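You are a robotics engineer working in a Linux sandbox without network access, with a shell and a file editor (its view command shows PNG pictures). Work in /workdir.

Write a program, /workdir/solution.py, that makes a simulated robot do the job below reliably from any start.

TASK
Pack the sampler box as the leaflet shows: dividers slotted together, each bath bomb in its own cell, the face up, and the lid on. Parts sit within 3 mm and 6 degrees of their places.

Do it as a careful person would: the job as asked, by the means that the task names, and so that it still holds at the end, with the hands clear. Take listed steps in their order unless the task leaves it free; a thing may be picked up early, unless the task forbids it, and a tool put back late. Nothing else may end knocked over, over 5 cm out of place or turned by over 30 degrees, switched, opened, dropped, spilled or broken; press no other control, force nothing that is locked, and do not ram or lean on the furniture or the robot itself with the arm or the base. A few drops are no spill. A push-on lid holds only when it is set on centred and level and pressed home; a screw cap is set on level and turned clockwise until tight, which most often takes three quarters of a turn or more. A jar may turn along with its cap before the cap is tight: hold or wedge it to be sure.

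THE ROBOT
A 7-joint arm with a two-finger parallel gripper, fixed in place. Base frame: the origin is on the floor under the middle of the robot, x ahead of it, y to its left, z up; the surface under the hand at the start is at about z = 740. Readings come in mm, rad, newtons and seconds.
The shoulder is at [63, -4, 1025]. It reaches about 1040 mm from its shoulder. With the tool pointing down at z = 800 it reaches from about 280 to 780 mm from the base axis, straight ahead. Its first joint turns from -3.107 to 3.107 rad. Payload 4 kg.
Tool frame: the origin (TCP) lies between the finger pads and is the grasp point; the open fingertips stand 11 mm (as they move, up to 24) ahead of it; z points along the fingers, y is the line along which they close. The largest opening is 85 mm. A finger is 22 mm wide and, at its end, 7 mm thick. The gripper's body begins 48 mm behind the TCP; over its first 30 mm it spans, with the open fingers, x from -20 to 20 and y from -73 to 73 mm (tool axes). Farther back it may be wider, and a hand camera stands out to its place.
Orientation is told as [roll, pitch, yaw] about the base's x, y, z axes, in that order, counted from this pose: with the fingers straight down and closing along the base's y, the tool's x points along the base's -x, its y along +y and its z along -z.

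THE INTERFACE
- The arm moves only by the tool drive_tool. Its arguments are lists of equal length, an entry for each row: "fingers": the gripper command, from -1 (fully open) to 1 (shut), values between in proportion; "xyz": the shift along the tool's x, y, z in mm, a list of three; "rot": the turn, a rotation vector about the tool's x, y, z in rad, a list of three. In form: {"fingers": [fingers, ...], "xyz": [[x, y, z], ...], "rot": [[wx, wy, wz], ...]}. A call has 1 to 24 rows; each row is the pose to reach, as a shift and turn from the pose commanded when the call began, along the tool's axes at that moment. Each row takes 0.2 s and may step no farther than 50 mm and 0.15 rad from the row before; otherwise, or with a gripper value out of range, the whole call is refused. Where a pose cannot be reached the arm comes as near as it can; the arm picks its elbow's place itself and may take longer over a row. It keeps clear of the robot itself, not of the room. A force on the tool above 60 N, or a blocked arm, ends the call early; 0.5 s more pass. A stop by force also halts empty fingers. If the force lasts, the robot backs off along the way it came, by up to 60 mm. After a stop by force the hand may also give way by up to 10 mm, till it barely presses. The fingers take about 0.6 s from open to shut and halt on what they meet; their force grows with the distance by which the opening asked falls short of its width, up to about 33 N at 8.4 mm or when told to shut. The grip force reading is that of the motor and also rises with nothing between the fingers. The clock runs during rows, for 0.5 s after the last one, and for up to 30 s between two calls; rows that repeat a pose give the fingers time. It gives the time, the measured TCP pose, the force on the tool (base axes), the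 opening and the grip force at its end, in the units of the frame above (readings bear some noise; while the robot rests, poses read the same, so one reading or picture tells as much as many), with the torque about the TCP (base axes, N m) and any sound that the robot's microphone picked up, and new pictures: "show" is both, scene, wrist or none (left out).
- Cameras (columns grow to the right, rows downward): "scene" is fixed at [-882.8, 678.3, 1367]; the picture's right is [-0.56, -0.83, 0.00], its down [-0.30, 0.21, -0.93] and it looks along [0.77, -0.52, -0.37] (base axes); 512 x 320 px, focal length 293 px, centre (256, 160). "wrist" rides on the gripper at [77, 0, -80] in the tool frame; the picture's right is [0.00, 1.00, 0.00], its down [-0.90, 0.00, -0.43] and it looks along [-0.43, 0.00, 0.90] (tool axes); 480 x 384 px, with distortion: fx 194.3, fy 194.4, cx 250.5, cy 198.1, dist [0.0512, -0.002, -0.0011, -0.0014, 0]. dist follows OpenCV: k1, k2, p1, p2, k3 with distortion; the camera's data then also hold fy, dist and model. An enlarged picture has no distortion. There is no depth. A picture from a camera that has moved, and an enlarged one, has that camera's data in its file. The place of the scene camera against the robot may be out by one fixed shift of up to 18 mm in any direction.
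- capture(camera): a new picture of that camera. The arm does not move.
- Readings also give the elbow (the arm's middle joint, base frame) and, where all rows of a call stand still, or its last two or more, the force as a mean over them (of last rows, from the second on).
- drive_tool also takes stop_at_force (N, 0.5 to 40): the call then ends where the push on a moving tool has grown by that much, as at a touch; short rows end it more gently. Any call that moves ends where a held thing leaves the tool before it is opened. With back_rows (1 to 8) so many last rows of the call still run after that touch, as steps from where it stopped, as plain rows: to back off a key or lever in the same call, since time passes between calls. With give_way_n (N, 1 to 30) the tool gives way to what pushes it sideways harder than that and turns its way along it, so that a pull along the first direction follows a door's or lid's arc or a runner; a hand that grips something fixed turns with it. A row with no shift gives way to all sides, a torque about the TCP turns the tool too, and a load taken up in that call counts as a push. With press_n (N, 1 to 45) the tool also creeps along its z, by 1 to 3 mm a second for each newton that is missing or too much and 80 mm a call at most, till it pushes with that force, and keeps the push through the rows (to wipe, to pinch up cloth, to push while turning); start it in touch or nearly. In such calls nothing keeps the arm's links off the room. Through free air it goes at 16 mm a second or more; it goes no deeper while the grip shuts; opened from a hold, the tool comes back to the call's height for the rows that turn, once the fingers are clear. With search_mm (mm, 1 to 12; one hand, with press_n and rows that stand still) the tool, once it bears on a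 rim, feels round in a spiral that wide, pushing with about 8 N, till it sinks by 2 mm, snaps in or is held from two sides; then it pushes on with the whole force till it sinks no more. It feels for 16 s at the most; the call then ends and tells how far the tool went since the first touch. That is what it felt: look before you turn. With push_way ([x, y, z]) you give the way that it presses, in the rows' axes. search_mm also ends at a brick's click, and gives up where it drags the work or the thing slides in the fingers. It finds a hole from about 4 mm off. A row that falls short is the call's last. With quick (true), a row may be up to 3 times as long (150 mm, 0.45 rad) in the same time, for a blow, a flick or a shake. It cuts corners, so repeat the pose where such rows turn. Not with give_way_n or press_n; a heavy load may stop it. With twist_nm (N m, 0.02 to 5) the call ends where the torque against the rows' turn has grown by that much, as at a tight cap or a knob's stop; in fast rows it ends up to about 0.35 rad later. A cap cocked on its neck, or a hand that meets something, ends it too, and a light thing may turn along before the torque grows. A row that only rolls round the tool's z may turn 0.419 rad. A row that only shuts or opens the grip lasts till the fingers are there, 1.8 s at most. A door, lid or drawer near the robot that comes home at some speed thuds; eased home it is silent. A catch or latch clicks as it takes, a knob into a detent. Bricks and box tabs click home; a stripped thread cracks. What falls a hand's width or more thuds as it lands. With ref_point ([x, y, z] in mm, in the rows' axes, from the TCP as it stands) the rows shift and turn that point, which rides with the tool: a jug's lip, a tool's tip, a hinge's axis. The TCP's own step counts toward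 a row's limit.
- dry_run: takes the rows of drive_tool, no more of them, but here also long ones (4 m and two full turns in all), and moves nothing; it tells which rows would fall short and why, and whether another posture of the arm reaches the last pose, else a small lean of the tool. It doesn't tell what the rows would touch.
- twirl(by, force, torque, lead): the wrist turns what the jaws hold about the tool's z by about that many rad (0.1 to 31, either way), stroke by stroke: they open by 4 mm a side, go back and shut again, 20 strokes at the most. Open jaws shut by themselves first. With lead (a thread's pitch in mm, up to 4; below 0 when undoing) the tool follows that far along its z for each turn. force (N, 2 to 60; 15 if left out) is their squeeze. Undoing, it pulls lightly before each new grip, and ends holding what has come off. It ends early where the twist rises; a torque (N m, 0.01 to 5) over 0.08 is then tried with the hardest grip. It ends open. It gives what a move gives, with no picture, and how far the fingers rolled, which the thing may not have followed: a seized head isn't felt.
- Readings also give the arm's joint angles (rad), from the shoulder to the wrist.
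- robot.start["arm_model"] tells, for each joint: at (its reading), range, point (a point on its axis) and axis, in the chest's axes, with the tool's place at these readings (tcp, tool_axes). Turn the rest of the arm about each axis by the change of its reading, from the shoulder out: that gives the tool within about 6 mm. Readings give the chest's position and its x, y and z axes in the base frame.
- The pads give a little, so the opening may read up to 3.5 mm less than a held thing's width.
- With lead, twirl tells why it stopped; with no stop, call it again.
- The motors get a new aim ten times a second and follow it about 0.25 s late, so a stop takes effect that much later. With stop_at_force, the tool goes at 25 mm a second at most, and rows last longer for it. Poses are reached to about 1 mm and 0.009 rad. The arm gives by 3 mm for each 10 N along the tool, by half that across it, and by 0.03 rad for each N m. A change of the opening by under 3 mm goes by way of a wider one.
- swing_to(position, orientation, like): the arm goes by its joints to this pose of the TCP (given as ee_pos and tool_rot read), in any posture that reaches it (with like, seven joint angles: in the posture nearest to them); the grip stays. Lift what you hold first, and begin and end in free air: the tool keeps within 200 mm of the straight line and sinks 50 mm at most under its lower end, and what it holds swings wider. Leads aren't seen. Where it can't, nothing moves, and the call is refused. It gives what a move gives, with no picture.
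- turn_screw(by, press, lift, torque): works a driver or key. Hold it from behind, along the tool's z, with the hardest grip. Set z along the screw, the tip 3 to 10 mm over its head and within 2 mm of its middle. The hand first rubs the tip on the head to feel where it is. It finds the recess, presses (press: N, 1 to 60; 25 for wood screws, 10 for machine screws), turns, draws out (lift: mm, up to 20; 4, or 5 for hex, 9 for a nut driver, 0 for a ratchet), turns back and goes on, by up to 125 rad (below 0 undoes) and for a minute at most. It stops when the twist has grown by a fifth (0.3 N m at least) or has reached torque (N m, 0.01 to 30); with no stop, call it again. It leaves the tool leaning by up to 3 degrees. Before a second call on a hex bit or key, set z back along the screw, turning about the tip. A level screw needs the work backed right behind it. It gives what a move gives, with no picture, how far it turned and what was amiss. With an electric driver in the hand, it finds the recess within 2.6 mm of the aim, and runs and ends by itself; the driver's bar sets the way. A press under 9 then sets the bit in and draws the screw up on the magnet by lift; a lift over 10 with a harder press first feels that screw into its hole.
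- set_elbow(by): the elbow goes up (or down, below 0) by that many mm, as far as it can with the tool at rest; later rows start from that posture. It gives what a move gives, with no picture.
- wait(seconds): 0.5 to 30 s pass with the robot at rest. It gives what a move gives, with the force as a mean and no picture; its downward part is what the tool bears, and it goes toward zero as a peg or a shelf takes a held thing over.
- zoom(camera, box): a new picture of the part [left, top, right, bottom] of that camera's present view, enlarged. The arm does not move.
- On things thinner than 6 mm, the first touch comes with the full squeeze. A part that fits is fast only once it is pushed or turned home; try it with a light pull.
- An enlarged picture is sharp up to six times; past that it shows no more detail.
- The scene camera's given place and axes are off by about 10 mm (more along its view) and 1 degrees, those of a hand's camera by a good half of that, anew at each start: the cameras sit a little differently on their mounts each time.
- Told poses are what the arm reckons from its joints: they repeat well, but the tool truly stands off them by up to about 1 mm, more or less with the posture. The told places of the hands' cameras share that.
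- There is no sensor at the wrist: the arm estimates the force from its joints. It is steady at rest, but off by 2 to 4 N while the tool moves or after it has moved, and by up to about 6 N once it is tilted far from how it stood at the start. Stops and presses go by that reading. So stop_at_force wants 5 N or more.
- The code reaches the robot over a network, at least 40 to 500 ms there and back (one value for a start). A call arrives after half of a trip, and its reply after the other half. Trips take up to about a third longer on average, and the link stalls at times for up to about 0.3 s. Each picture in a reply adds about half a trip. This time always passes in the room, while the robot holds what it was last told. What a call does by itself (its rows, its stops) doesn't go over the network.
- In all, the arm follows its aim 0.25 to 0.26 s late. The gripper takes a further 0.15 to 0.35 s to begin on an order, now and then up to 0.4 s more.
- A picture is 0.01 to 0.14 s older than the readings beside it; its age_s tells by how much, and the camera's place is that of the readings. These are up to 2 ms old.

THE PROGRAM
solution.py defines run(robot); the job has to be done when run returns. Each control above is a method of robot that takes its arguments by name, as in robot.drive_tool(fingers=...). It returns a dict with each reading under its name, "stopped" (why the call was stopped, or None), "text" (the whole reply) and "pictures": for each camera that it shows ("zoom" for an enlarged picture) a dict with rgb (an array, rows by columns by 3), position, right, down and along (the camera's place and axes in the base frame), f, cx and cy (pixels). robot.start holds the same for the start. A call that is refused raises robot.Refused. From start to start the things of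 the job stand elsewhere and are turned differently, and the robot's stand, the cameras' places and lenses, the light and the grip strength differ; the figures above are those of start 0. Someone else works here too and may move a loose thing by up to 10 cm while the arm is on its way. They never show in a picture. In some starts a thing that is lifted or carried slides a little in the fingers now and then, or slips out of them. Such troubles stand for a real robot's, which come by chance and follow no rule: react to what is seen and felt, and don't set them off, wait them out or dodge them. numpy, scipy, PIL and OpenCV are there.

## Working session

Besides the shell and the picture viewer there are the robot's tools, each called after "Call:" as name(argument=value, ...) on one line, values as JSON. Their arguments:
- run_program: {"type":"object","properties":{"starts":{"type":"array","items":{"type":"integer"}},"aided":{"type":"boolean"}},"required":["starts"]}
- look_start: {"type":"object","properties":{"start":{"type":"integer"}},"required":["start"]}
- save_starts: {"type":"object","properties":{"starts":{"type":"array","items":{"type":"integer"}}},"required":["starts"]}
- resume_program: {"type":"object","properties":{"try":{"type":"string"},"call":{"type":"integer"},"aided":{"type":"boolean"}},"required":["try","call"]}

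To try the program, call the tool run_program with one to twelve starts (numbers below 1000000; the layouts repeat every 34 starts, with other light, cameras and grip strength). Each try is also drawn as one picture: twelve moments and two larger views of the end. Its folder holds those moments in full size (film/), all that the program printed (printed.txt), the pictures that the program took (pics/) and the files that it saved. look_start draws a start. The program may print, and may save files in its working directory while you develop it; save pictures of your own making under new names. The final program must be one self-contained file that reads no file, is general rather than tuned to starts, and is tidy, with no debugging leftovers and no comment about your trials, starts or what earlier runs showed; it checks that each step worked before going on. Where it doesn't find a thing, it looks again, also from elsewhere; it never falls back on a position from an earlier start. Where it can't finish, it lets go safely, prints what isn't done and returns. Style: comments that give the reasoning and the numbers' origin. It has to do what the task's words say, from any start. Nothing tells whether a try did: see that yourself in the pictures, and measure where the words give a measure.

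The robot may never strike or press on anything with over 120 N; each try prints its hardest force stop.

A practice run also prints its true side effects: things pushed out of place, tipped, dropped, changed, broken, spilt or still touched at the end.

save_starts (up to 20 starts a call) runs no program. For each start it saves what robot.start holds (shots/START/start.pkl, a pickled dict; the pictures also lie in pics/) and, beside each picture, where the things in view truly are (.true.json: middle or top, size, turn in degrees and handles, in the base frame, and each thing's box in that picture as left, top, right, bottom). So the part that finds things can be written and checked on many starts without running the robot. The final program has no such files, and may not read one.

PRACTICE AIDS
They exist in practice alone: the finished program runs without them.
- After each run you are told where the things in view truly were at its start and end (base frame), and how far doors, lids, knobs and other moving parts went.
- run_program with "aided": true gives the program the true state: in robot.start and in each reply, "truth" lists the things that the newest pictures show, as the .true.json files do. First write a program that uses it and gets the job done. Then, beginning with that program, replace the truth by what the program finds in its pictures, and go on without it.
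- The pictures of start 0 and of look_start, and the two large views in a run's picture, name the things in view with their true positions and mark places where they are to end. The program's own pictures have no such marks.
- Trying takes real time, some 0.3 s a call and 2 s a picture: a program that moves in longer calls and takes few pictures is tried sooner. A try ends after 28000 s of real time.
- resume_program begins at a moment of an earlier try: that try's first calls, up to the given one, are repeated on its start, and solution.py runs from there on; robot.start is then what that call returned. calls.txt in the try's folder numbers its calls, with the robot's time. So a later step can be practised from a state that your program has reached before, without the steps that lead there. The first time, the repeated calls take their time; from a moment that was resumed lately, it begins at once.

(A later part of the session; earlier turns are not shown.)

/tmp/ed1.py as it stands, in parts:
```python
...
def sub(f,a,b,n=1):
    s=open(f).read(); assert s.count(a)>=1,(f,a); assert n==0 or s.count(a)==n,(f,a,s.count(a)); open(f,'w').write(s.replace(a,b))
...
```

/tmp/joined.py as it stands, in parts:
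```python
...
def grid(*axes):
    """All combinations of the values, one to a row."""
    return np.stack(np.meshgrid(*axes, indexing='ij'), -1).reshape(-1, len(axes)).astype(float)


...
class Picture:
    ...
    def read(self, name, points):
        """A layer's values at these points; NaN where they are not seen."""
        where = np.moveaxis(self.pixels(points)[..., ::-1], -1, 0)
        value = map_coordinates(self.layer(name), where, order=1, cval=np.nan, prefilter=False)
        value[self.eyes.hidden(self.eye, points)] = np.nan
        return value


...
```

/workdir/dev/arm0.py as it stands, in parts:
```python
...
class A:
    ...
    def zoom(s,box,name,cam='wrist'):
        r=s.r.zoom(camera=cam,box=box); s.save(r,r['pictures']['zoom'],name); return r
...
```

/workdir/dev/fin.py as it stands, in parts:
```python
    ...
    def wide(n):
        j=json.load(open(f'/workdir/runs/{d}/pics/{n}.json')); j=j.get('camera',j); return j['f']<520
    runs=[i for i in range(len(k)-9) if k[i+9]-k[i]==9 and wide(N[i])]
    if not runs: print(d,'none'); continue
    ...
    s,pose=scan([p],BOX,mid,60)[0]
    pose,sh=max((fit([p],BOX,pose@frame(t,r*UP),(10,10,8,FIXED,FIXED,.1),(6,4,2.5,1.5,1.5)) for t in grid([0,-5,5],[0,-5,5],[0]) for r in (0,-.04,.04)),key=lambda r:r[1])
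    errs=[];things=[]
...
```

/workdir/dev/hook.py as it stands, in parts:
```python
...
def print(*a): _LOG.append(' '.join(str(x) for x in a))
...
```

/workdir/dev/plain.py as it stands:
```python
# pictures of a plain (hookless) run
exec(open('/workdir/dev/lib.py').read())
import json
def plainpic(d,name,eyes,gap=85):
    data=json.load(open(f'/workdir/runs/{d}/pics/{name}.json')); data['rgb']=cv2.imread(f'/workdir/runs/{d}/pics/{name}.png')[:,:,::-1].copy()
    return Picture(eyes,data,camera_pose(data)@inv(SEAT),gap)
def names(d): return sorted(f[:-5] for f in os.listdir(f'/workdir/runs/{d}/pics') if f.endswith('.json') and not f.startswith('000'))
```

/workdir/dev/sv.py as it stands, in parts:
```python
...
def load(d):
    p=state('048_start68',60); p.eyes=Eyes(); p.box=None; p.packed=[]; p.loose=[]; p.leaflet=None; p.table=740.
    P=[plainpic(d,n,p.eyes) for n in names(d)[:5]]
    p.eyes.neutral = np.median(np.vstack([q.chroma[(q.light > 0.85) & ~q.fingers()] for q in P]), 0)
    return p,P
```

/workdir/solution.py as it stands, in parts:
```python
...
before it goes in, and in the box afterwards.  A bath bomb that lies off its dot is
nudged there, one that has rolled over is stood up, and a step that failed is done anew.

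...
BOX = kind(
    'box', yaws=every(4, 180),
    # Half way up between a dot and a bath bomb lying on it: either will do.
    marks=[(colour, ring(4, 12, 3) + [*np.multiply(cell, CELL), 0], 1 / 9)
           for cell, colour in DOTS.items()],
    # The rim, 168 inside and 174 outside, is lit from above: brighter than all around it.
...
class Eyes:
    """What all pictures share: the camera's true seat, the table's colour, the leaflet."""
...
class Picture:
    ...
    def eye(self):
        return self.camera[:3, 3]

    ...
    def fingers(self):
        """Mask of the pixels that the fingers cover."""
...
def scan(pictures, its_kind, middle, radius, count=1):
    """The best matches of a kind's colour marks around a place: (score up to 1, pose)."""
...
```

```bash
cd /workdir && sed -n 1345,1680p solution.py
```

```text
    """Moves the parts.  A spot is a part as it is to lie, posed in the box."""

    def __init__(self, robot):
        super().__init__(robot)
        self.troubles = (Mishap, robot.Refused, ValueError)  # a fit to a useless picture may have no solution
        self.vacated = []    # parts as they stood when they were taken: places known to bear them
        self.held_gap = 0.0  # the opening when the held part was last measured
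        self.tries, self.detours, self.nudges = Counter(), Counter(), Counter()  # by spot
        self.errors = {}     # by spot, as last seen; 1 is what is allowed

    # ------------------------------------------------------------ choosing a grip

    def rate_takes(self, thing, hands):
        """Hand poses for taking a part, fitted into its cell if it lies in one, and their costs."""
        its_kind, cell = thing.kind, self.cell_of(thing.pose)
        if not self.sunk(thing):
            space = self.space(its_kind.opening, thing)
            return hands, space.cost(hands, (-35 * hands[:, :3, 2], its_kind.lift * UP))
        # Fingers that come down beside their aim shove the bath bomb over, or take it off centre.
        shifts, play = into_cell(inv(self.box.pose) @ hands, cell, its_kind.width + 2.8, np.arange(0, 2.1, 0.5), 0)
        shifts = shifts @ self.box.pose[:3, :3].T
        aside = abs(shifts @ hands[:, :3, :3])
        cost = np.where((play > -0.3) & (aside[..., :2] < [7, 3.5]).all(2), aside @ [0.3, 1, 2], np.inf)
        hands = shifted(hands, shifts[np.arange(len(hands)), cost.argmin(1)])
        space = self.space(its_kind.width - 4, thing)  # the spheres are up to 2 fatter than the fingers
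        return hands, cost.min(1) + space.cost(hands, (25 * UP, 50 * UP))

    def rate_puts(self, spot, hands, without=None):
        """Hand poses for putting a part in its spot, fitted into its cell if it has one, and their costs."""
        its_kind, extra = spot.kind, 0
        release = max(its_kind.release, self.arm.gap) if self.held else its_kind.release
        if its_kind.drops is not None:
            cell = np.round(spot.place[:2] / CELL)
            shifts, play = into_cell(inv(self.box.pose) @ hands, cell, release, its_kind.drops, 1.2)
            # The scatter of a landing grows with the fall; a shift is an error from the outset.
            cost = (0.6 * (shifts[..., 2] - its_kind.drops[0]) + 2 * (shifts[..., :2] ** 2).sum(2)
                    + np.where(play > 0.5, 4 / np.maximum(play, 0.5), np.inf))
            hands = shifted(hands, shifts[np.arange(len(hands)), cost.argmin(1)] @ self.box.pose[:3, :3].T)
            extra = cost.min(1)
        return hands, extra + self.space(release, without).cost(hands, (25 * UP, 50 * UP))

    def as_taken(self, thing):
        """The pose from which the hand brings a part upright.

        It undoes a roll by 62 degrees at a time, the angle between a ball's resting
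        places, and only where it has room to lean: not in a cell, nor at the edge of reach.
        """
        if not thing.roll.any() or thing.cramped:
            return thing.pose
        return thing.pose @ rolling(unit(thing.roll) * min(norm(thing.roll), rad(62)))

    def plan(self, thing, spot, picture=None):
        """The best grip on a part: the hand's pose (None if there is none), and whether it serves at the spot."""
        its_kind, best = thing.kind, (np.inf, None, False)
        turning = misfit(its_kind, its_kind.headings - its_kind.headings[:, None])
        may_rest = its_kind in ROUND.values() and not thing.handy and self.resting_places(its_kind)
        for lean in sorted(its_kind.leans, key=norm):
            if 6 * norm(lean) > best[0]:
                break
            hands = grips(its_kind, lean)
            takes, cost = self.rate_takes(thing, self.as_taken(thing) @ hands)
            cost += 6 * np.maximum(norm(lean), np.arccos(-takes[:, 2, 2].clip(-1, 1))) + self.distrust(takes)
            cost += 12 * abs(lean[1])  # leaning sideways, one fingertip rides on a ball's belt
            if picture and its_kind is FACE:
                cost += self.clutter(picture, takes)
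            direct, detour = np.full(len(hands), np.inf), DETOUR
            if not thing.roll.any():
                direct = (self.rate_puts(spot, self.box.pose @ spot.pose @ hands, thing)[1] + turning).min(1)
                detour = DETOUR if may_rest else np.inf
            elif not thing.cramped:  # with this lean, it is stood up about where it lies
                detour = self.space(its_kind.opening, thing).cost(thing.pose @ hands, [35 * UP]).min()
            cost += np.minimum(direct, detour)
            if cost.min() < best[0]:
                best = cost.min(), takes[cost.argmin()], direct[cost.argmin()] < detour
        return best[1:]

    def clutter(self, picture, takes):
        """Cost of edges under the fingertips: the face is held below the height of a pan's rim."""
        feet = grid([-11, -5, 0, 5, 11], [25, 28, 31, 34, 37], [tip_ahead(FACE.width)])
        feet = np.array([[apply(take, feet * [1, side, 1]) for side in (1, -1)] for take in takes])
        light = np.nan_to_num(picture.read('light', feet), nan=1.0)
        return 15 * np.ptp(light, axis=2).max(1)

    def hands_at(self, pose):
        """The hand's poses with the held part at a pose, turned every way; and what each turn costs."""
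        turns = self.held.kind.headings
        hands = np.array([pose @ upright((0, 0, 0), turn) @ inv(self.held.pose) for turn in turns])
        return hands, misfit(self.held.kind, turns)

    def aim(self, spot):
        """The best pose of the hand for letting the held part go at its spot."""
        hands, turning = self.hands_at(self.box.pose @ spot.pose)
        hands, cost = self.rate_puts(spot, hands)
        if np.min(cost + turning) == np.inf:
            raise NoRoom('as it is held, the hand finds no room at its place')
        return hands[np.argmin(cost + turning)]

    def resting_places(self, its_kind):
        """Where such a part can be set down: where one like it stood, and nothing stands now."""
        return [old for old in self.vacated if old.kind.hold == its_kind.hold
                and all(norm(old.place - thing.place) > 30 for thing in self.loose)]

    # ------------------------------------------------------------ taking a part

    def examine(self, thing, spot):
        """Measures a loose part from near by; gives the picture, or None if the part is not there."""
        its_kind, thing.roll = thing.kind, np.zeros(3)
        thing.score = 0  # till it is seen anew, others of its kind come first
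        self.go_and_see(thing.place + 18 * UP, 170 + 0.5 * abs(its_kind.hull).max(), self.plan(thing, spot)[0])
        picture = self.arm.look(thing.bounds(22))
        if thing in self.notice([picture], its_kind, thing.place, 24, 2):
            rough = thing.pose
            thing.pose, share = fit([picture], its_kind, rough, standing(its_kind))
            if share <= 0.5 and its_kind in DIVIDERS:
                thing.pose, share = fit_fallen(picture, its_kind, rough)
                share *= share > 0.7 and abs(thing.pose[2, 2]) < 0.7
            if share > 0.5:
                if its_kind in DIVIDERS and (self.tries[spot] > 1 or tilt_of(thing.pose) > rad(10)):
                    self.measure_neighbours(thing, picture)
                self.find_turn(thing, spot, picture)
                if self.sunk(thing):  # however it has rolled, its middle is then within 1 of the same height
                    thing.pose[2, 3] = self.table + FLOOR
                    thing.pose = fit([picture], thing.shape, thing.pose, IN_CELL)[0]
                return picture
        self.loose.remove(thing)
        self.search(its_kind, thing.place)
        return None

    def find_turn(self, thing, spot, picture):
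        """Adds what a bath bomb's outline does not tell: how it is turned."""
        if thing.kind is FACE:
            pose = turn_face(picture, thing.pose)
            if pose is None:
                raise Mishap('its face does not show')
            thing.pose = pose
        elif thing.kind in ROUND.values():
            thing.pose = upright(thing.place, yaw_of(self.box.pose))  # so that grips line up with the cells
            if self.detours[spot] < TURNS:
                self.find_roll(thing)

    def find(self, spot):
        """A loose part for a spot, and a near picture of it."""
        for surveyed in (False, True):
            for _ in range(4):
                things = [thing for thing in self.loose if thing.kind is spot.kind]
                if not things:
                    break
                thing = min(things, key=self.trouble)
                picture = self.examine(thing, spot)
                if picture:
                    return thing, picture
            if not surveyed:
                self.look_all_over()
                # A divider that has fallen back onto the rack hardly shows in the survey's slanting views.
                for old in [old for old in self.vacated if old.kind is spot.kind in DIVIDERS][-1:]:
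                    self.search(old.kind, old.place)
        raise Mishap('it was not found')

    def pick(self, thing, spot, picture):
        """Takes a part and lifts it; tells whether the grip serves at the spot."""
        arm, its_kind = self.arm, thing.kind
        in_box, in_cell = self.cell_of(thing.pose) is not None, self.sunk(thing)
        for thing.cramped in (in_box, True):
            take, direct = self.plan(thing, spot, picture)
            if take is not None:
                break
        else:
            thing.score = 0  # another of its kind, if there is one, is tried next
            raise NoRoom('the hand finds no room for it')
        back = UP if in_cell else -take[:3, 2]
        opening = arm.asked = its_kind.width + 2.8 if in_cell else its_kind.opening
        self.travel(shifted(take, 35 * back))
        self.failed.append(take)  # till the part is lifted
        # A last look: it shows that the part is still there, and its height by parallax.
        second = arm.look(thing.bounds(10))
        pose, share = fit([picture, second], thing.shape, thing.pose, standing(its_kind), (4, 2.5, 1.5, 1.5))
        if share < (0.55 if its_kind in ROUND.values() and self.tries[spot] == 1 else 0.3):
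            raise Mishap('it does not lie as it was seen')
        if not in_cell:
            # For a surer hold, a ball is taken lower on each new try, and by its middle if it is not bound for a cell.
            lower = 0.7 * min(self.tries[spot] - 1, 2) * (its_kind in ROUND.values()) if direct else 4
            take = pose @ inv(thing.pose) @ take @ frame(lower * UP)
        thing.pose = pose
        arm.move(shifted(take, 25 * back), take, step=5, touch=TOUCH)
        if apart(arm.pose, take)[0] > 2.5:
            raise Bump('the fingers met something on the way to it')
        arm.grip(its_kind.squeeze)
        for _ in range(3):
            if its_kind not in ROUND.values() or not arm.holding or arm.gap > its_kind.width - 1:
                break
            # Held where it is this narrow, it is squeezed out of the fingers.  The hand
            # rides up on it meanwhile, which accounts for a third of the narrowness.
            lower = min(0.67 * (its_kind.width - arm.gap) / TAPER, 2.5)
            arm.grip(opening)
            arm.step(lower * take[:3, 2])
            arm.grip(its_kind.squeeze)
        if not arm.holding or abs(arm.gap - its_kind.width) > 6:
            arm.grip(opening)
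            raise Mishap('the fingers missed it')
        self.loose.remove(thing)
        self.vacated += [] if in_box else [thing]
        self.held, self.held_gap = Thing(its_kind, inv(arm.pose) @ self.as_taken(thing)), arm.gap
        self.held.pose[1, 3] -= apply(self.held.pose, its_kind.hold[0] * UP)[1]  # the fingers centre it
        self.way_back, take, arm.carrying = None, arm.pose, True
        arm.move(shifted(take, (its_kind.entry if in_box else its_kind.lift) * UP), step=8)
        if its_kind in ROUND.values() and not in_box and arm.gap < its_kind.width - 1.6:
            # It would not stay in the fingers for the whole way.
            arm.move(shifted(take, (self.held_gap - arm.gap) / TAPER * UP), step=4, touch=TOUCH)
            self.let_go(thing.pose, opening)
            raise Mishap('it slid in the fingers')
        self.failed.pop()
        return direct

    def measure_held(self, picture):
        """Finds how the part sits in the fingers: it may have slid along the pads."""
        held, hand = self.held, self.arm.pose
        if held.kind in ROUND.values():
            # The camera looks at it aslant and mixes up x and z.  The opening does not.
            held.pose[2, 3] += (self.held_gap - self.arm.gap) / TAPER
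            self.held_gap = self.arm.gap
        pose, share = fit([picture], held.kind, hand @ held.pose, held.kind.play, axes=hand[:3, :3])
        if share < 0.3:
            raise Mishap('it is not seen in the fingers')
        held.pose = inv(hand) @ pose

    # ------------------------------------------------------------ a divider that has fallen over

    def measure_neighbours(self, thing, picture):
        """Room in the rack is scarce: measures the dividers beside one, and forgets those that are not there."""
        for other in [t for t in self.loose if t.kind in DIVIDERS and 0 < norm(t.place - thing.place) < 65]:
            other.pose, share = fit([picture], other.kind, other.pose, standing(other.kind))
            if share < 0.4:
                self.loose.remove(other)

    def rate_fallen(self, thing, leans, opening, aside):
        """Hand poses with the fingertips at a fallen divider's middle, or aside from it, and their costs."""
        middle = upright(apply(thing.pose, DIVIDER / 2 * UP) + aside, yaw_of(thing.pose))
        hands = middle @ np.vstack([grips(FALLEN, lean) for lean in leans])
        cost = self.space(opening, thing).cost(shifted(hands, 3 * UP), [25 * UP])
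        return hands, cost + 20 * abs(hands[:, 2, 0])

    def come_over(self, thing, leans, opening, aside=0):
        """Goes to just above the best of those poses, and gives it."""
        hands, cost = self.rate_fallen(thing, leans, opening, aside)
        if cost.min() == np.inf:
            thing.score = 0  # another of its kind, if there is one, is tried next
            raise NoRoom('it has fallen over where the hand finds no room')
        self.arm.asked = opening
        self.travel(shifted(hands[cost.argmin()], 25 * UP))
        return hands[cost.argmin()]

    def drag_fallen(self, thing):
        """In the rack it may lie on the pan's rim, or too near a neighbour for a finger.

        Drags it onto the blocks of a free slot, which bear it up to 4 off their middle.
        Tells whether there was need to.
        """
        arm, middle = self.arm, apply(thing.pose, DIVIDER / 2 * UP)
        across = unit(np.cross(UP, thing.pose[:3, 0]))
        slots = [(old.place - middle) @ across for old in self.vacated
                 if old.kind in DIVIDERS and norm(old.place - middle) < 45]
        ways = [(slot + off) * across for slot in slots for off in range(-4, 5) if abs(slot + off) > 2.5]
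        if not slots or min(slots) - 4.5 < 0 < max(slots) + 4.5:  # it is clear of the rim
            ways.append(np.zeros(3))

        def cost(way):
            return min(self.rate_fallen(thing, thing.kind.leans, FALLEN.opening + 2, way)[1].min(), 100) + norm(way)

        way = min(ways, key=cost)
        if not way.any():
            return False
        start = self.come_over(thing, thing.kind.leans, 0, 4 * unit(way))
        arm.move(shifted(start, 8 * UP), shifted(start, -8 * UP), step=2, touch=6)
        arm.step(-2.5 * UP)  # about 8 N
        arm.drag(shifted(arm.pose, way))
        arm.step(4 * UP, 10 * UP, 25 * UP)
        thing.pose = shifted(thing.pose, way)
        return True

    def plan_swing(self, side):
        """Poses of the hand as it rolls about the wrist, from pointing down to 25 degrees above level."""
        arm, space, swings = self.arm, self.space(FALLEN.opening, load=self.held), []
        for azimuth, distance, height in grid(rad([30, 15, 45, 60]), [410, 350], [430, 500]):
            wrist = apply(upright((*arm.shoulder[:2], self.table), azimuth), np.array([distance, 0, height]))
            poses = hand_poses(grid(*wrist[:, None], [azimuth - side * np.pi / 2], [0], side * rad(range(0, 116, 23))))
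            swings.append(shifted(poses, arm.hand * poses[:, :3, 2]))
        return max(swings, key=lambda swing: min(space.gaps(swing)[:, 1:].min(), 45))

    def raise_fallen(self, thing, spot):
        """Takes it by its long edges, and turns it in the fingers till they pinch it flat.

        With the fingers pointing upward it stands on the lower pad, and topples onto
        that pad when they open.  The edge that it stood on stays foremost, and the lean is kept.
        """
        leans = [lean for lean in thing.kind.leans
                 if self.rate_puts(spot, self.box.pose @ spot.pose @ grips(thing.kind, lean), thing)[1].min() < np.inf]
        arm, take = self.arm, self.come_over(thing, leans or thing.kind.leans, FALLEN.opening)
        if arm.move(shifted(take, -6 * UP), step=2, touch=6):
            arm.move(shifted(arm.pose, 1.5 * UP))  # closing, the fingertips reach 1 further
        arm.grip(FALLEN.squeeze)
        if not arm.holding:
            arm.grip(FALLEN.opening)
            raise Mishap('it has fallen over, and the fingers missed its edges')
        self.loose.remove(thing)
        self.held, self.way_back, arm.carrying = Thing(thing.kind, inv(arm.pose) @ thing.pose), None, True
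        arm.move(shifted(arm.pose, thing.kind.lift * UP), step=8)
        swing = self.plan_swing(-np.sign(self.held.pose[1, 2]))
        self.travel(swing[0])
        arm.move(*swing[1:])
        arm.grip(DIVIDER + 5)
        arm.grip(0)
        toppled, arm.carrying = arm.gap < 8, True
        if toppled:  # it sits 20 too deep, till level() lets it slide down onto the rim
            self.held.pose = inv(grips(thing.kind, np.arcsin([take[2, 0], 0]))[0])
        arm.move(*swing[-2::-1])
        if not toppled:
            self.travel(shifted(take, 25 * UP))
            self.lay_down()
            raise Mishap('it did not topple in the fingers')
        self.level()

    # ------------------------------------------------------------ putting it down

    def let_go(self, pose, *openings):
        """Opens the fingers and lifts them off; gives the part, which is taken to come to rest at the pose."""
        thing, self.held = Thing(self.held.kind, pose), None
        self.loose.append(thing)
        for opening in openings:
            self.arm.grip(opening)
        self.arm.move(shifted(self.arm.pose, 35 * UP), step=8)
        return thing

    def set_aside(self):
        """Sets the held part down where the hand can come at it upright."""
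        its_kind, options = self.held.kind, []
        space = self.space(its_kind.opening)
```

```bash
cd /workdir && sed -n 1680,2000p solution.py
```

```text
        space = self.space(its_kind.opening)
        for old in self.resting_places(its_kind):
            hands, turning = self.hands_at(old.pose)
            again = space.cost(old.pose @ grips(its_kind, np.zeros(2)), [35 * UP]).min()
            # Where a ball had rolled to, it may have leant on something.
            cost = space.cost(hands, [35 * UP]) + turning + min(again, 100) + 5 * old.roll.any()
            options.append((cost.min(), hands[cost.argmin()]))
        cost, goal = min(options, key=lambda option: option[0], default=(np.inf, None))
        if cost == np.inf:
            raise Mishap('no place was found to set it down')
        self.travel(shifted(goal, (its_kind.lift + 10) * UP))
        self.arm.move(shifted(goal, (1.5 if its_kind in ROUND.values() else -1) * UP), step=4, touch=TOUCH)
        if self.arm.pose[2, 3] - goal[2, 3] > 6:
            raise Bump('something is in the way where it was to be set down')
        self.let_go(goal @ self.held.pose, its_kind.opening).handy = True

    def level(self):
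        """For a divider that sits askew in the fingers: stands it across a corner of the rim, and takes it anew."""
        corners = [self.hands_at(self.box.pose @ upright((0, 0, 0), turn) @ upright((40, 40, RIM), -np.pi / 4))[0]
                   for turn in every(90)]
        hands = np.vstack(corners)
        goal = hands[self.space(self.arm.gap).cost(hands, [25 * UP]).argmin()]
        self.travel(shifted(goal, 25 * UP))
        self.arm.move(shifted(goal, -3 * UP), step=2, touch=TOUCH)
        self.arm.grip(7)
        self.arm.grip(0)
        self.arm.carrying = True
        self.held.pose = inv(shifted(goal, (self.arm.pose[2, 3] - goal[2, 3]) * UP)) @ goal @ self.held.pose
        self.arm.move(self.way_back, step=8)

    def put(self, spot):
        """Brings the held part to its spot and lets it go; gives it."""
        arm, its_kind = self.arm, spot.kind
        # A teal divider is measured over the box's middle, where its end is clear of the teal guides.
        aside = self.box.pose[:3, :3] @ (spot.place * [0, -1, 0]) * (its_kind is TEAL)
        self.travel(shifted(self.aim(spot), aside + (its_kind.entry + 16) * UP))
        picture = arm.look()
        self.measure_held(picture)
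        if its_kind is not LID and not self.measure_box(picture):
            self.look_in_box()
            raise Mishap('the box had been moved')
        goal = self.aim(spot)
        path = [shifted(goal, height * UP) for height in (its_kind.entry, 7.5)]
        if its_kind in ROUND.values():
            # The fingers' spines pass the rim with 1.5 more to spare.
            inward = self.box.pose[:3, :3] @ (spot.place * [-1.5, -1.5, 0] / CELL)
            path = [shifted(pose, inward) for pose in path] + path[1:]
        if apart(arm.pose, goal)[1] > 0.2:  # as it now sits in the fingers, another heading is better
            self.travel(path[0])
        arm.move(path[0], step=10)
        self.way_back = path[0]
        # What rests on something is pushed 3 further, which the arm's give turns into 10 N at most.
        arm.move(*path[1:], shifted(goal, (-3 if its_kind.drops is None else 0) * UP), step=3, touch=TOUCH)
        if arm.pose[2, 3] - goal[2, 3] > 4:
            raise Mishap('it does not go in')
        if its_kind is LID and not arm.move(shifted(goal, -14 * UP), step=1.5, touch=1.5 * TOUCH):
            raise Mishap('the box was not felt under it')
        # Open wide enough to drop a ball, the fingers may jam in its cell and would lift the box.
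        openings = (arm.gap + 4, arm.gap + 0.8) if its_kind in ROUND.values() else (its_kind.release,)
        return self.let_go(self.box.pose @ spot.pose, *openings)

    def press(self, spot):
        """Presses a divider home with shut fingers; tells how high it stands above its place."""
        arm = self.arm
        goal = arm.pose
        top = apply(self.box.pose @ spot.pose, DIVIDER * UP)
        goal[:3, 3] = top - tip_ahead(0) * goal[:3, 2] + 11 * abs(goal[2, 0]) * UP
        arm.grip(0)
        arm.move(shifted(goal, 6 * UP), shifted(goal, -4 * UP), step=2, touch=TOUCH)
        height = arm.pose[2, 3] - goal[2, 3]
        arm.move(shifted(arm.pose, 20 * UP), step=10)
        return height

    def plan_nudge(self, thing, way):
        """The opening, and the hand's pose on top of a bath bomb, for dragging it that way in its cell."""
        its_kind, cell, options = thing.kind, self.cell_of(thing.pose), []
        height, radius = its_kind.dome
        for opening in its_kind.spreads:
            hold = height, np.sqrt(radius ** 2 - opening ** 2 / 4)
            hands = thing.pose @ np.vstack([grips(its_kind, lean, hold) for lean in its_kind.leans if norm(lean) < 0.5])
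            # The rear fingertip pushes best about 32 degrees down from the top.
            angle = np.arcsin(opening / 2 / radius) + hands[:, :3, 2] @ unit(way)
            # Across the line between the fingertips a ball only rocks, so that line has to point the way.
            cost = (8 * abs(angle - rad(32)) + 2 * abs(hands[:, :3, 0] @ way)
                    + 8 * np.arccos(-hands[:, 2, 2].clip(-1, 1)))
            for ends in (shifted(hands, way), hands):
                shifts, play = into_cell(inv(self.box.pose) @ ends, cell, opening, np.zeros(1), 3)
                cost += np.where(play[:, 0] > 0, 2 * norm(shifts[:, 0], axis=1), np.inf)
            starts = shifted(hands, shifts[:, 0] @ self.box.pose[:3, :3].T)
            cost += self.space(opening, thing).cost(starts, [25 * UP])
            options.append((cost.min(), opening, hands[cost.argmin()], starts[cost.argmin()]))
        cost, opening, hand, start = min(options, key=lambda option: option[0])
        if cost == np.inf:
            raise NoRoom('the hand finds no room to nudge it')
        return opening, hand, start

    def nudge(self, thing, spot, slack):
        """Sets both fingertips on top of a bath bomb in its cell, and drags it toward its place.

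        slack: how much further than it the hand is to shift and turn.  Gives the hand's shift and turn.
        """
        arm, place = self.arm, self.box.pose @ spot.pose
        way = (place[:3, 3] - thing.place) * [1, 1, 0]
        way = unit(way) * min(norm(way) + min(slack[0], 1.5 * norm(way)), 6)  # a cell has no room for more
        turn = wrap(yaw_of(place) - yaw_of(thing.pose), np.pi) * (spot.kind is FACE)
        turn = np.clip(turn + np.clip(turn, -slack[1], slack[1]), -0.45, 0.45)
        arm.asked, hand, start = self.plan_nudge(thing, way)
        self.travel(shifted(start, 25 * UP))
        arm.move(shifted(start, 5 * UP), shifted(start, -6 * UP), step=2, touch=6)
        arm.step(-spot.kind.bite * UP)
        goal = upright(thing.place + way, yaw_of(thing.pose) + turn) @ inv(thing.pose) @ hand
        goal[2, 3] = arm.pose[2, 3]
        arm.drag(goal)
        arm.step(4 * UP, 10 * UP, 25 * UP)
        return way, turn

    def box_astray(self):
        """The way back for a box that was moved from its first place, or stands at the edge of reach; or None."""
        out = (self.home - self.arm.shoulder) * [1, 1, 0]
        way = (self.home - self.box.place) * [1, 1, 0] - 20 * unit(out) * (norm(out) > 660)
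        return way if norm(way) > 10 else None

    def slide_box(self, way):
        """Pinches the top 8 mm of a wall like a divider, above the contents, and slides the box."""
        arm = self.arm
        wall = upright((0, WALL + 1.5, RIM - 8 - TEAL.hold[0]))
        hands = np.vstack([self.box.pose @ upright((0, 0, 0), turn) @ wall @ grips(TEAL, np.zeros(2))
                           for turn in every(90)])
        cost = self.space(TEAL.release).cost(hands, [25 * UP]) + self.space(TEAL.release).cost(
            shifted(hands, way + 25 * UP), [])
        if cost.min() == np.inf:
            raise Mishap('the hand finds no room at the box')
        arm.asked, take = TEAL.release, hands[cost.argmin()]
        self.travel(shifted(take, 25 * UP))
        if arm.move(take, step=3, touch=TOUCH):
            raise Mishap('the fingers met something on the way to the wall')
        arm.grip(0)
        self.way_back = None
        if arm.holding:
            arm.move(shifted(take, way), step=4, touch=2 * TOUCH)
            self.box.pose = shifted(self.box.pose, (arm.pose - take)[:3, 3] * [1, 1, 0])
        arm.grip(TEAL.release)
        arm.move(shifted(arm.pose, 25 * UP), step=8)
        self.look_in_box()

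    # ------------------------------------------------------------ checking and trying again

    def locate(self, spot):
        """From where the hand is: the pose of the part at a spot (None if it is not there), and the picture."""
        its_kind, place = spot.kind, self.box.pose @ spot.pose
        doubt = (LOOSE if its_kind is LID else IN_CELL if its_kind.drops is not None
                 else (0.5, 5, 1.5, FIXED, FIXED, 0.05))
        picture = self.arm.look(Thing(its_kind, place).bounds(12))
        pose, share = fit([picture], its_kind, place, doubt, (8, 6, 4, 2.5, 1.5))
        return pose if share > 0.4 else None, picture

    def error(self, spot, pose):
        """How far a part is off its spot, as a share of the 3 mm and 6 degrees that are allowed."""
        off = inv(self.box.pose @ spot.pose) @ pose
        if spot.kind is LID:
            # Level and this low, it can only be around the box, which it may have shoved a little.
            return 0 if abs(off[2, 3]) < 3 and tilt_of(off) < rad(2.5) and norm(off[:2, 3]) < 10 else np.inf
        return max(norm(off[:2, 3]) / 3, abs(wrap(yaw_of(off), np.pi)) / rad(6))

    def check(self, thing, spot):
        """Books a part as packed once it is seen to lie well; a bath bomb is nudged till it does."""
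        slack, way, turn = (0.5, rad(3)), None, 0
        for nudges in range(NUDGES + 1):
            if spot.kind is LID:
                self.go_and_see(self.box.place + 50 * UP, 230)
            else:
                self.look_in_box()
            pose, picture = self.locate(spot)
            if pose is None:
                raise Mishap('it is not in its place')
            before, thing.pose = thing.pose, pose
            self.find_turn(thing, spot, picture)
            if thing.roll.any():
                raise Mishap('it has rolled over')
            if nudges:
                # It rocks or slips before it follows.  By as much as it fell behind, the hand goes further.
                slack = np.clip([(before[:3, 3] + way - thing.place) @ unit(way),
                                 wrap(yaw_of(before) + turn - yaw_of(thing.pose)) * np.sign(turn)], 0, [3, rad(7)])
            # The pictures are good to 0.15 of what is allowed.  The more nudges fail, the less is asked.
            self.errors[spot] = self.error(spot, thing.pose)
            if self.errors[spot] < (0.85 if spot.kind.drops is None else 0.6 + 0.03 * self.nudges[spot]):
                self.loose.remove(thing)
                self.packed.append(spot)
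                return
            if spot.kind.drops is None or nudges == NUDGES:
                raise Mishap('it lies off its place')
            self.nudges[spot] += 1
            way, turn = self.nudge(thing, spot, slack)

    def look_over_contents(self):
        """Before the lid hides them: tells whether the bath bombs still lie well, and books the others as loose."""
        self.look_in_box()
        count = len(self.packed)
        for spot in [spot for spot in self.packed if spot.kind.drops is not None]:
            pose, picture = self.locate(spot)
            thing = Thing(spot.kind, self.box.pose @ spot.pose if pose is None else pose)
            if pose is not None:
                self.find_turn(thing, spot, picture)
            if pose is None or thing.roll.any() or self.error(spot, thing.pose) > max(0.8, self.errors[spot] + 0.15):
                self.packed.remove(spot)
                self.loose.append(thing)
                self.tries[spot] = 0
        return len(self.packed) == count

    def pack(self, spot):
        """One try at one part."""
        self.tries[spot] += 1
        if spot.kind is LID and self.tries[spot] <= 3 and not self.held and not self.look_over_contents():
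            return
        shoves = 2
        while not self.held:
            thing, picture = self.find(spot)
            if self.sunk(thing):
                middle = Thing(spot.kind, upright((*self.cell_of(thing.pose) * CELL, FLOOR)))
                at_home = norm(middle.place - spot.place) < 1 and not thing.roll.any()
                if at_home and (self.tries[spot] % 3 or spot.kind is FACE):  # every third try takes a ball out instead
                    return self.check(thing, spot)
                if shoves and apart(thing.pose, self.box.pose @ middle.pose)[0] > 5:  # no room for a finger beside it
                    shoves -= 1
                    with suppress(NoRoom):
                        self.nudge(thing, middle, (3, 0))
                        continue
            if tilt_of(thing.pose) > rad(10):
                if shoves and self.drag_fallen(thing):
                    shoves -= 1
                else:
                    self.raise_fallen(thing, spot)
            elif not self.pick(thing, spot, picture):
                self.detours[spot] += 1
                self.set_aside()
        thing = self.put(spot)
        if spot.kind in DIVIDERS and self.press(spot) > 2.5:
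            raise Mishap('it stands too high')
        self.check(thing, spot)

    def recover(self, trouble, tries):
        """Gets the hand clear after a mishap, and finds out anew what may have been wrong."""
        arm, lost = self.arm, None
        if self.held and not arm.holding:
            lost, self.held, arm.carrying = Thing(self.held.kind, arm.pose @ self.held.pose), None, False
        if self.way_back is not None:
            arm.move(self.way_back, step=10)
        if lost:
            if not self.search(lost.kind, lost.place):
                self.look_all_over()
        elif isinstance(trouble, NoRoom) and self.box_astray() is not None:
            if self.held:
                self.set_aside()
            self.look_in_box()
            if self.box_astray() is not None:
                self.slide_box(self.box_astray())
        elif self.held and self.held.kind in DIVIDERS and tries % 2:
            self.level()
        elif self.held and (self.held.kind is LID or tries % 2 == 0):
            self.set_aside()
            self.look_in_box()
        elif not self.held and self.tries and (isinstance(trouble, Bump) or tries % 3 == 0):
            self.look_all_over()

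    def attempt(self, name, action, *arguments):
        """Does something till it works; tells whether it did."""
        for tries in range(1, TRIES + 1):
            try:
                action(*arguments)
                return True
            except self.troubles as trouble:
                print(f'{name}: {trouble}')
                try:
                    self.recover(trouble, tries)
                except self.troubles as further:
                    print(f'{name}: {further}')
        return False

    def next_spot(self):
        """Of the first step that is not done, the part that is the least trouble to get."""
        def trouble(spot):
            return min((self.trouble(thing) for thing in self.loose if thing.kind is spot.kind), default=1e4)

        for step in STEPS:
            spots = [spot for spot in step if spot not in self.packed]
            if spots:
                return min(spots, key=trouble)
        return None

    def lay_down(self):
        """Lowers the held part till something bears it, and lets it go."""
        arm = self.arm
        arm.move(shifted(arm.pose, (self.table - arm.pose[2, 3]) * UP), step=5, touch=TOUCH)
        self.let_go(arm.pose @ self.held.pose, max(self.held.kind.release, arm.gap + 6))

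    def finish(self):
        while self.next_spot():
            spot = self.next_spot()
            if not self.attempt(spot.kind.name, self.pack, spot):
                break
        for put_down in (self.set_aside, self.lay_down):
            try:
                if self.held:
                    put_down()
            except self.troubles as trouble:
                print(f'letting go: {trouble}')
        missing = [spot.kind.name for step in STEPS for spot in step if spot not in self.packed]
        missing += [f'{spot.kind.name} (lies off its place)' for spot in self.packed if self.errors[spot] > 1]
        missing += [f'{spot.kind.name} (may lie on its side)' for spot in self.packed if self.detours[spot] >= TURNS]
        print('Not done: ' + ', '.join(missing) if missing else 'The box is packed.')


def run(robot):
    packer = Packer(robot)
    if packer.attempt('getting the bearings', packer.get_bearings):
        packer.finish()
    else:
        print('Not done: nothing is packed.')
```

```bash
cd /workdir && python3 - <<'E'
import json,glob,os
for d in ('060_start140','060_start141','060_start136'):
    fs=sorted(glob.glob(f'runs/{d}/pics/*zoom.json'),key=lambda f:int(os.path.basename(f).split('_')[0]))
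    print(d,[(os.path.basename(f).split('_')[0],int(json.load(open(f))['f'])) for f in fs[-32:]])
E
```

```text
060_start140 [('329', 620), ('337', 487), ('338', 975), ('340', 614), ('354', 242), ('355', 543), ('356', 802), ('364', 241), ('365', 870), ('366', 978), ('368', 240), ('369', 834), ('370', 975), ('371', 544), ('373', 781), ('374', 713), ('375', 990), ('376', 861), ('377', 972), ('378', 592), ('379', 861), ('380', 685), ('381', 654), ('382', 964), ('383', 787), ('384', 979), ('385', 870), ('386', 971), ('388', 213), ('392', 213), ('394', 213), ('407', 248)]
060_start141 [('365', 975), ('368', 738), ('380', 231), ('381', 841), ('382', 972), ('384', 507), ('385', 975), ('388', 734), ('403', 319), ('404', 756), ('405', 984), ('407', 319), ('408', 972), ('409', 972), ('411', 972), ('412', 972), ('413', 975), ('414', 972), ('415', 756), ('416', 970), ('417', 983), ('418', 946), ('419', 988), ('420', 756), ('421', 997), ('422', 776), ('423', 992), ('424', 762), ('425', 984), ('427', 225), ('429', 218), ('442', 268)]
060_start136 [('323', 975), ('325', 646), ('338', 296), ('339', 696), ('340', 987), ('343', 459), ('344', 946), ('346', 620), ('360', 214), ('361', 466), ('362', 687), ('364', 217), ('365', 690), ('366', 993), ('367', 813), ('368', 971), ('369', 767), ('370', 974), ('371', 597), ('372', 895), ('373', 767), ('374', 975), ('375', 844), ('376', 681), ('377', 984), ('378', 587), ('379', 872), ('380', 475), ('381', 702), ('383', 213), ('385', 213), ('398', 253)]
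```

```bash
cd /workdir && python3 - <<'E'
s=open('dev/fin.py').read()
s=s.replace("runs=[i for i in range(len(k)-9) if k[i+9]-k[i]==9 and wide(N[i])]","runs=[i for i in range(len(k)-9) if k[i+9]-k[i]<=13 and wide(N[i]) and not any(wide(n) for n in N[i+1:i+9])]").replace("j['f']<520","j['f']<400")
open('dev/fin.py','w').write(s)
E
python3 dev/fin.py 060_start140 060_start141 060_start142
```

```text
060_start140 rim 0.99 [2.2 1.7 1.7 1.7 1.4 1.3 1.1 1.1 1.6] face turn 0
060_start141 rim 0.58 [nan 7.4 8.7 9.5 5.9 6.5 8.3 5.9 2.2] face turn -5
060_start142 rim 0.99 [2.2 2.6 2.8 1.1 0.9 0.7 0.6 1.5 0.4] face turn 1
```

View /workdir/pics/m.png

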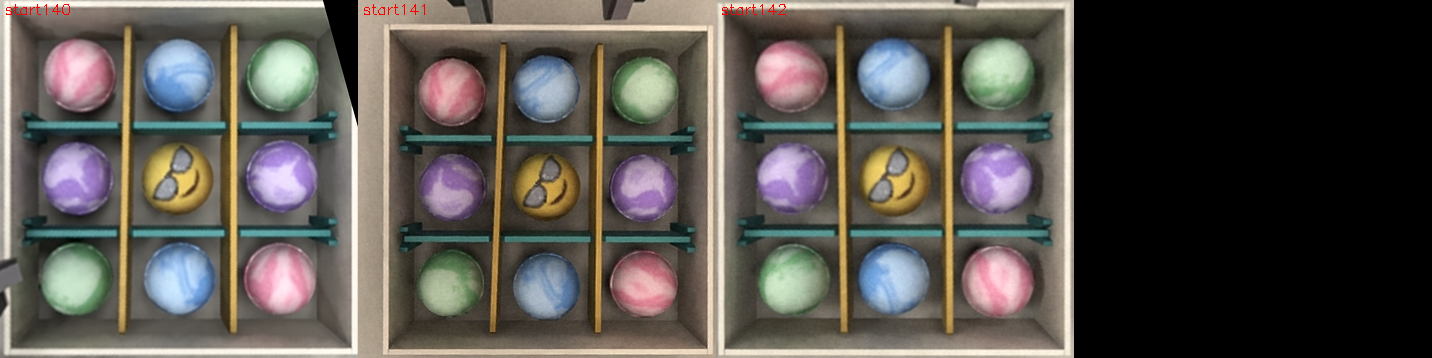

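```bash
cd /workdir && python3 - <<'E'
s=open('dev/fin.py').read()
s=s.replace("for t in grid([0,-5,5],[0,-5,5],[0]) for r in (0,-.04,.04))","for t in grid([0,-6,6],[0,-6,6],[0,-10,10]) for r in (0,-.04,.04))")
open('dev/fin.py','w').write(s)
E
python3 dev/fin.py 060_start141; cat runs/060_start141/printed.txt; python3 - <<'E'
import json
print(json.load(open('/workdir/runs/060_start141/pics/407_zoom.json')))
E
```

```text
060_start141 rim 1.00 [0.7 2.1 1.9 0.9 1.6 0.9 0.8 0.9 0.9] face turn -0
pink bath bomb: it slipped out of the fingers
The box is packed.
{'position': [482.3, 238.9, 973.6], 'right': [-0.7091, -0.7051, 0.0001], 'down': [-0.6787, 0.6826, 0.2711], 'along': [-0.1913, 0.1922, -0.9626], 'f': 319.1, 'cx': 243.7, 'cy': 309.5, 'age_s': 0.11}
```

View /workdir/runs/060_start141/film.png

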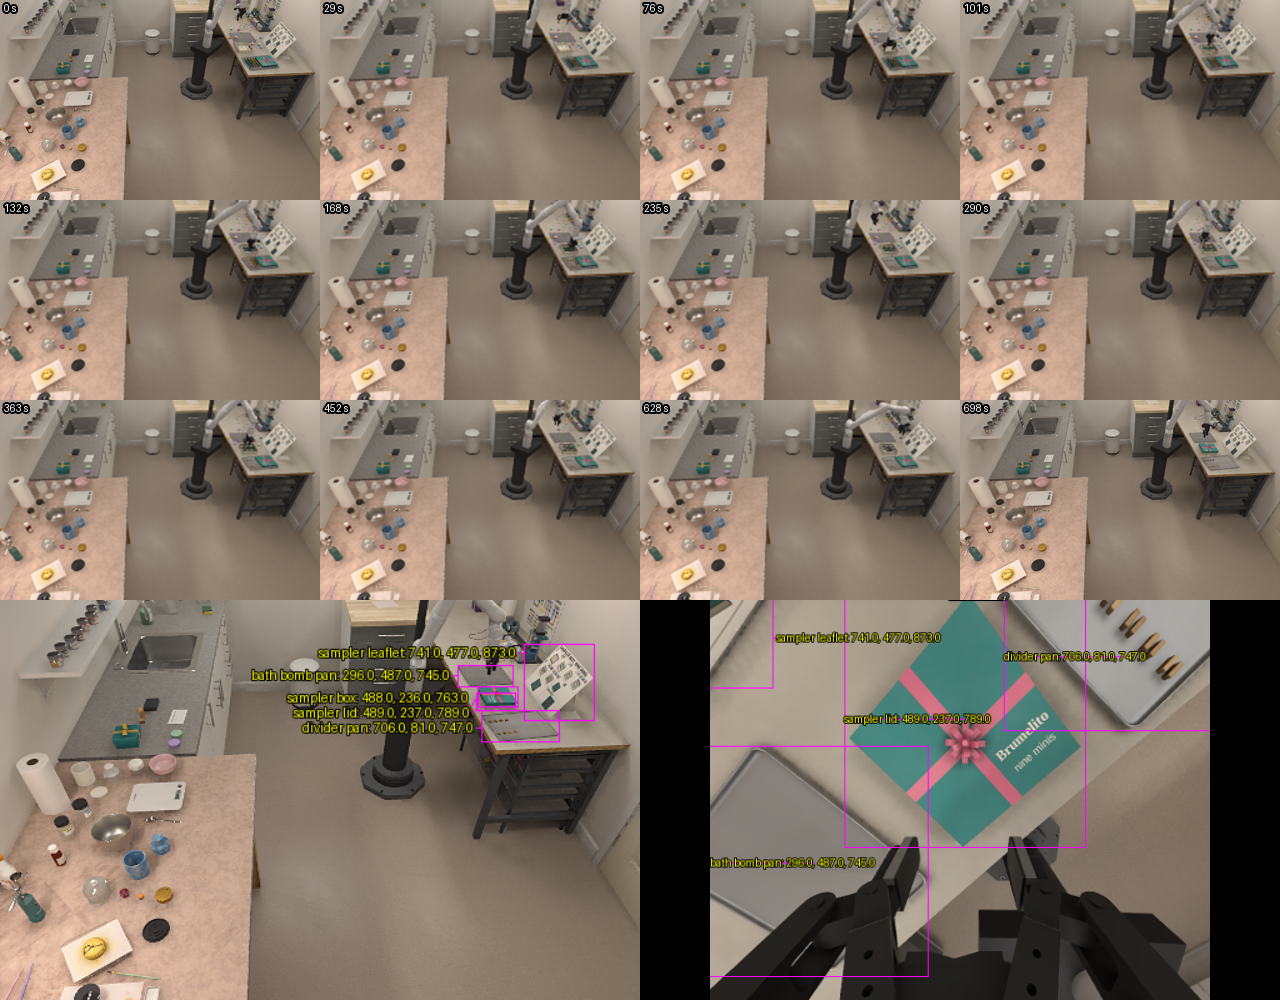

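```bash
cd /workdir && python3 - <<'E'
exec(open('/tmp/ed1.py').read())
E='/workdir/src/e_pack.py'
sub(A,"""nudged there, one that has rolled over is stood up, and a step that failed is done anew.""","""nudged there, a part that has rolled or fallen over is stood up, and a step that failed
is done anew.""")
sub(E,"""        self.troubles = (Mishap, robot.Refused, ValueError)  # a fit to a useless picture may have no solution
""","""        # The last two: a fit to a useless picture may have no solution.
        self.troubles = (Mishap, robot.Refused, ValueError, cv2.error)
""")
E
cat src/[a-e]_*.py > solution.py; diff plain_v7.py solution.py; cp solution.py plain_v8.py
head -30 runs/060_start141/calls.txt | cut -c1-150
python3 - <<'E'
exec(open('/workdir/dev/plain.py').read())
d='060_start141'
eyes=Eyes(); N=sorted(names(d),key=lambda n:int(n.split('_')[0]))
P0=plainpic(d,N[2],eyes); eyes.neutral=np.median(P0.chroma[(P0.light>0.85)&~P0.fingers()],0)
for n in N[:24]:
    if 'scene' in n: continue
    p=plainpic(d,n,eyes)
    s,pose=scan([p],BOX,np.array([460,230,740.]),90)[0]
    print(n,'%.2f'%s,pose[:2,3].round(),'eye',p.eye.round())
E
```

```text
7c7,8
< nudged there, one that has rolled over is stood up, and a step that failed is done anew.
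---
> nudged there, a part that has rolled or fallen over is stood up, and a step that failed
> is done anew.
1349c1350,1351
<         self.troubles = (Mishap, robot.Refused, ValueError)  # a fit to a useless picture may have no solution
---
>         # The last two: a fit to a useless picture may have no solution.
>         self.troubles = (Mishap, robot.Refused, ValueError, cv2.error)
1 1.6 s drive_tool
2 8.0 s swing_to
3 9.0 s drive_tool
4 9.2 s capture
5 11.5 s drive_tool
6 11.7 s capture
7 14.0 s drive_tool
8 14.2 s capture
9 16.6 s drive_tool
10 16.8 s capture
11 19.1 s drive_tool
12 19.3 s capture
13 29.4 s drive_tool
14 32.2 s drive_tool
15 32.4 s zoom
16 36.2 s drive_tool
17 36.3 s zoom
18 41.0 s drive_tool
19 41.1 s zoom
20 45.2 s drive_tool
21 45.3 s zoom
22 49.2 s drive_tool
23 51.0 s set_elbow
24 51.1 s zoom
25 54.8 s drive_tool
26 55.7 s set_elbow
27 55.8 s zoom
28 60.0 s drive_tool
29 61.2 s set_elbow
30 61.4 s zoom
005_wrist 0.89 [442. 224.] eye [ 538.   42. 1229.]
007_wrist 0.92 [445. 230.] eye [ 630.  264. 1238.]
010_wrist 0.92 [433. 233.] eye [ 398.  336. 1229.]
012_wrist 0.02 [370. 320.] eye [ 326.  568. 1237.]
015_wrist 0.46 [424. 236.] eye [ 102.  476. 1231.]
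019_zoom 0.91 [442. 227.] eye [ 376.  132. 1063.]
022_zoom 0.75 [490. 248.] eye [412. 310. 943.]
024_zoom 0.93 [490. 245.] eye [ 550.  232. 1063.]
027_zoom 0.79 [481. 245.] eye [406. 325. 936.]
031_zoom 0.93 [490. 242.] eye [ 513.  362. 1048.]
034_zoom 0.92 [484. 236.] eye [ 366.  120. 1058.]
038_zoom 0.82 [493. 239.] eye [473. 305. 943.]
043_zoom 0.02 [547. 146.] eye [608. -25. 973.]
046_zoom 0.02 [550. 152.] eye [673. -83. 896.]
053_wrist 0.62 [490. 245.] eye [547. 294. 924.]
065_zoom 0.87 [487. 242.] eye [487. 235. 974.]
066_zoom 0.87 [487. 242.] eye [487. 235. 974.]
068_zoom 0.02 [538. 146.] eye [629.  -2. 972.]
071_zoom 0.02 [529. 155.] eye [695. -56. 896.]
077_wrist 0.62 [493. 242.] eye [548. 295. 925.]
088_zoom 0.87 [487. 242.] eye [488. 234. 974.]
089_zoom 0.88 [487. 242.] eye [489. 235. 974.]
092_zoom 0.02 [550. 146.] eye [651.  26. 973.]
094_zoom 0.02 [538. 140.] eye [714. -31. 896.]
```

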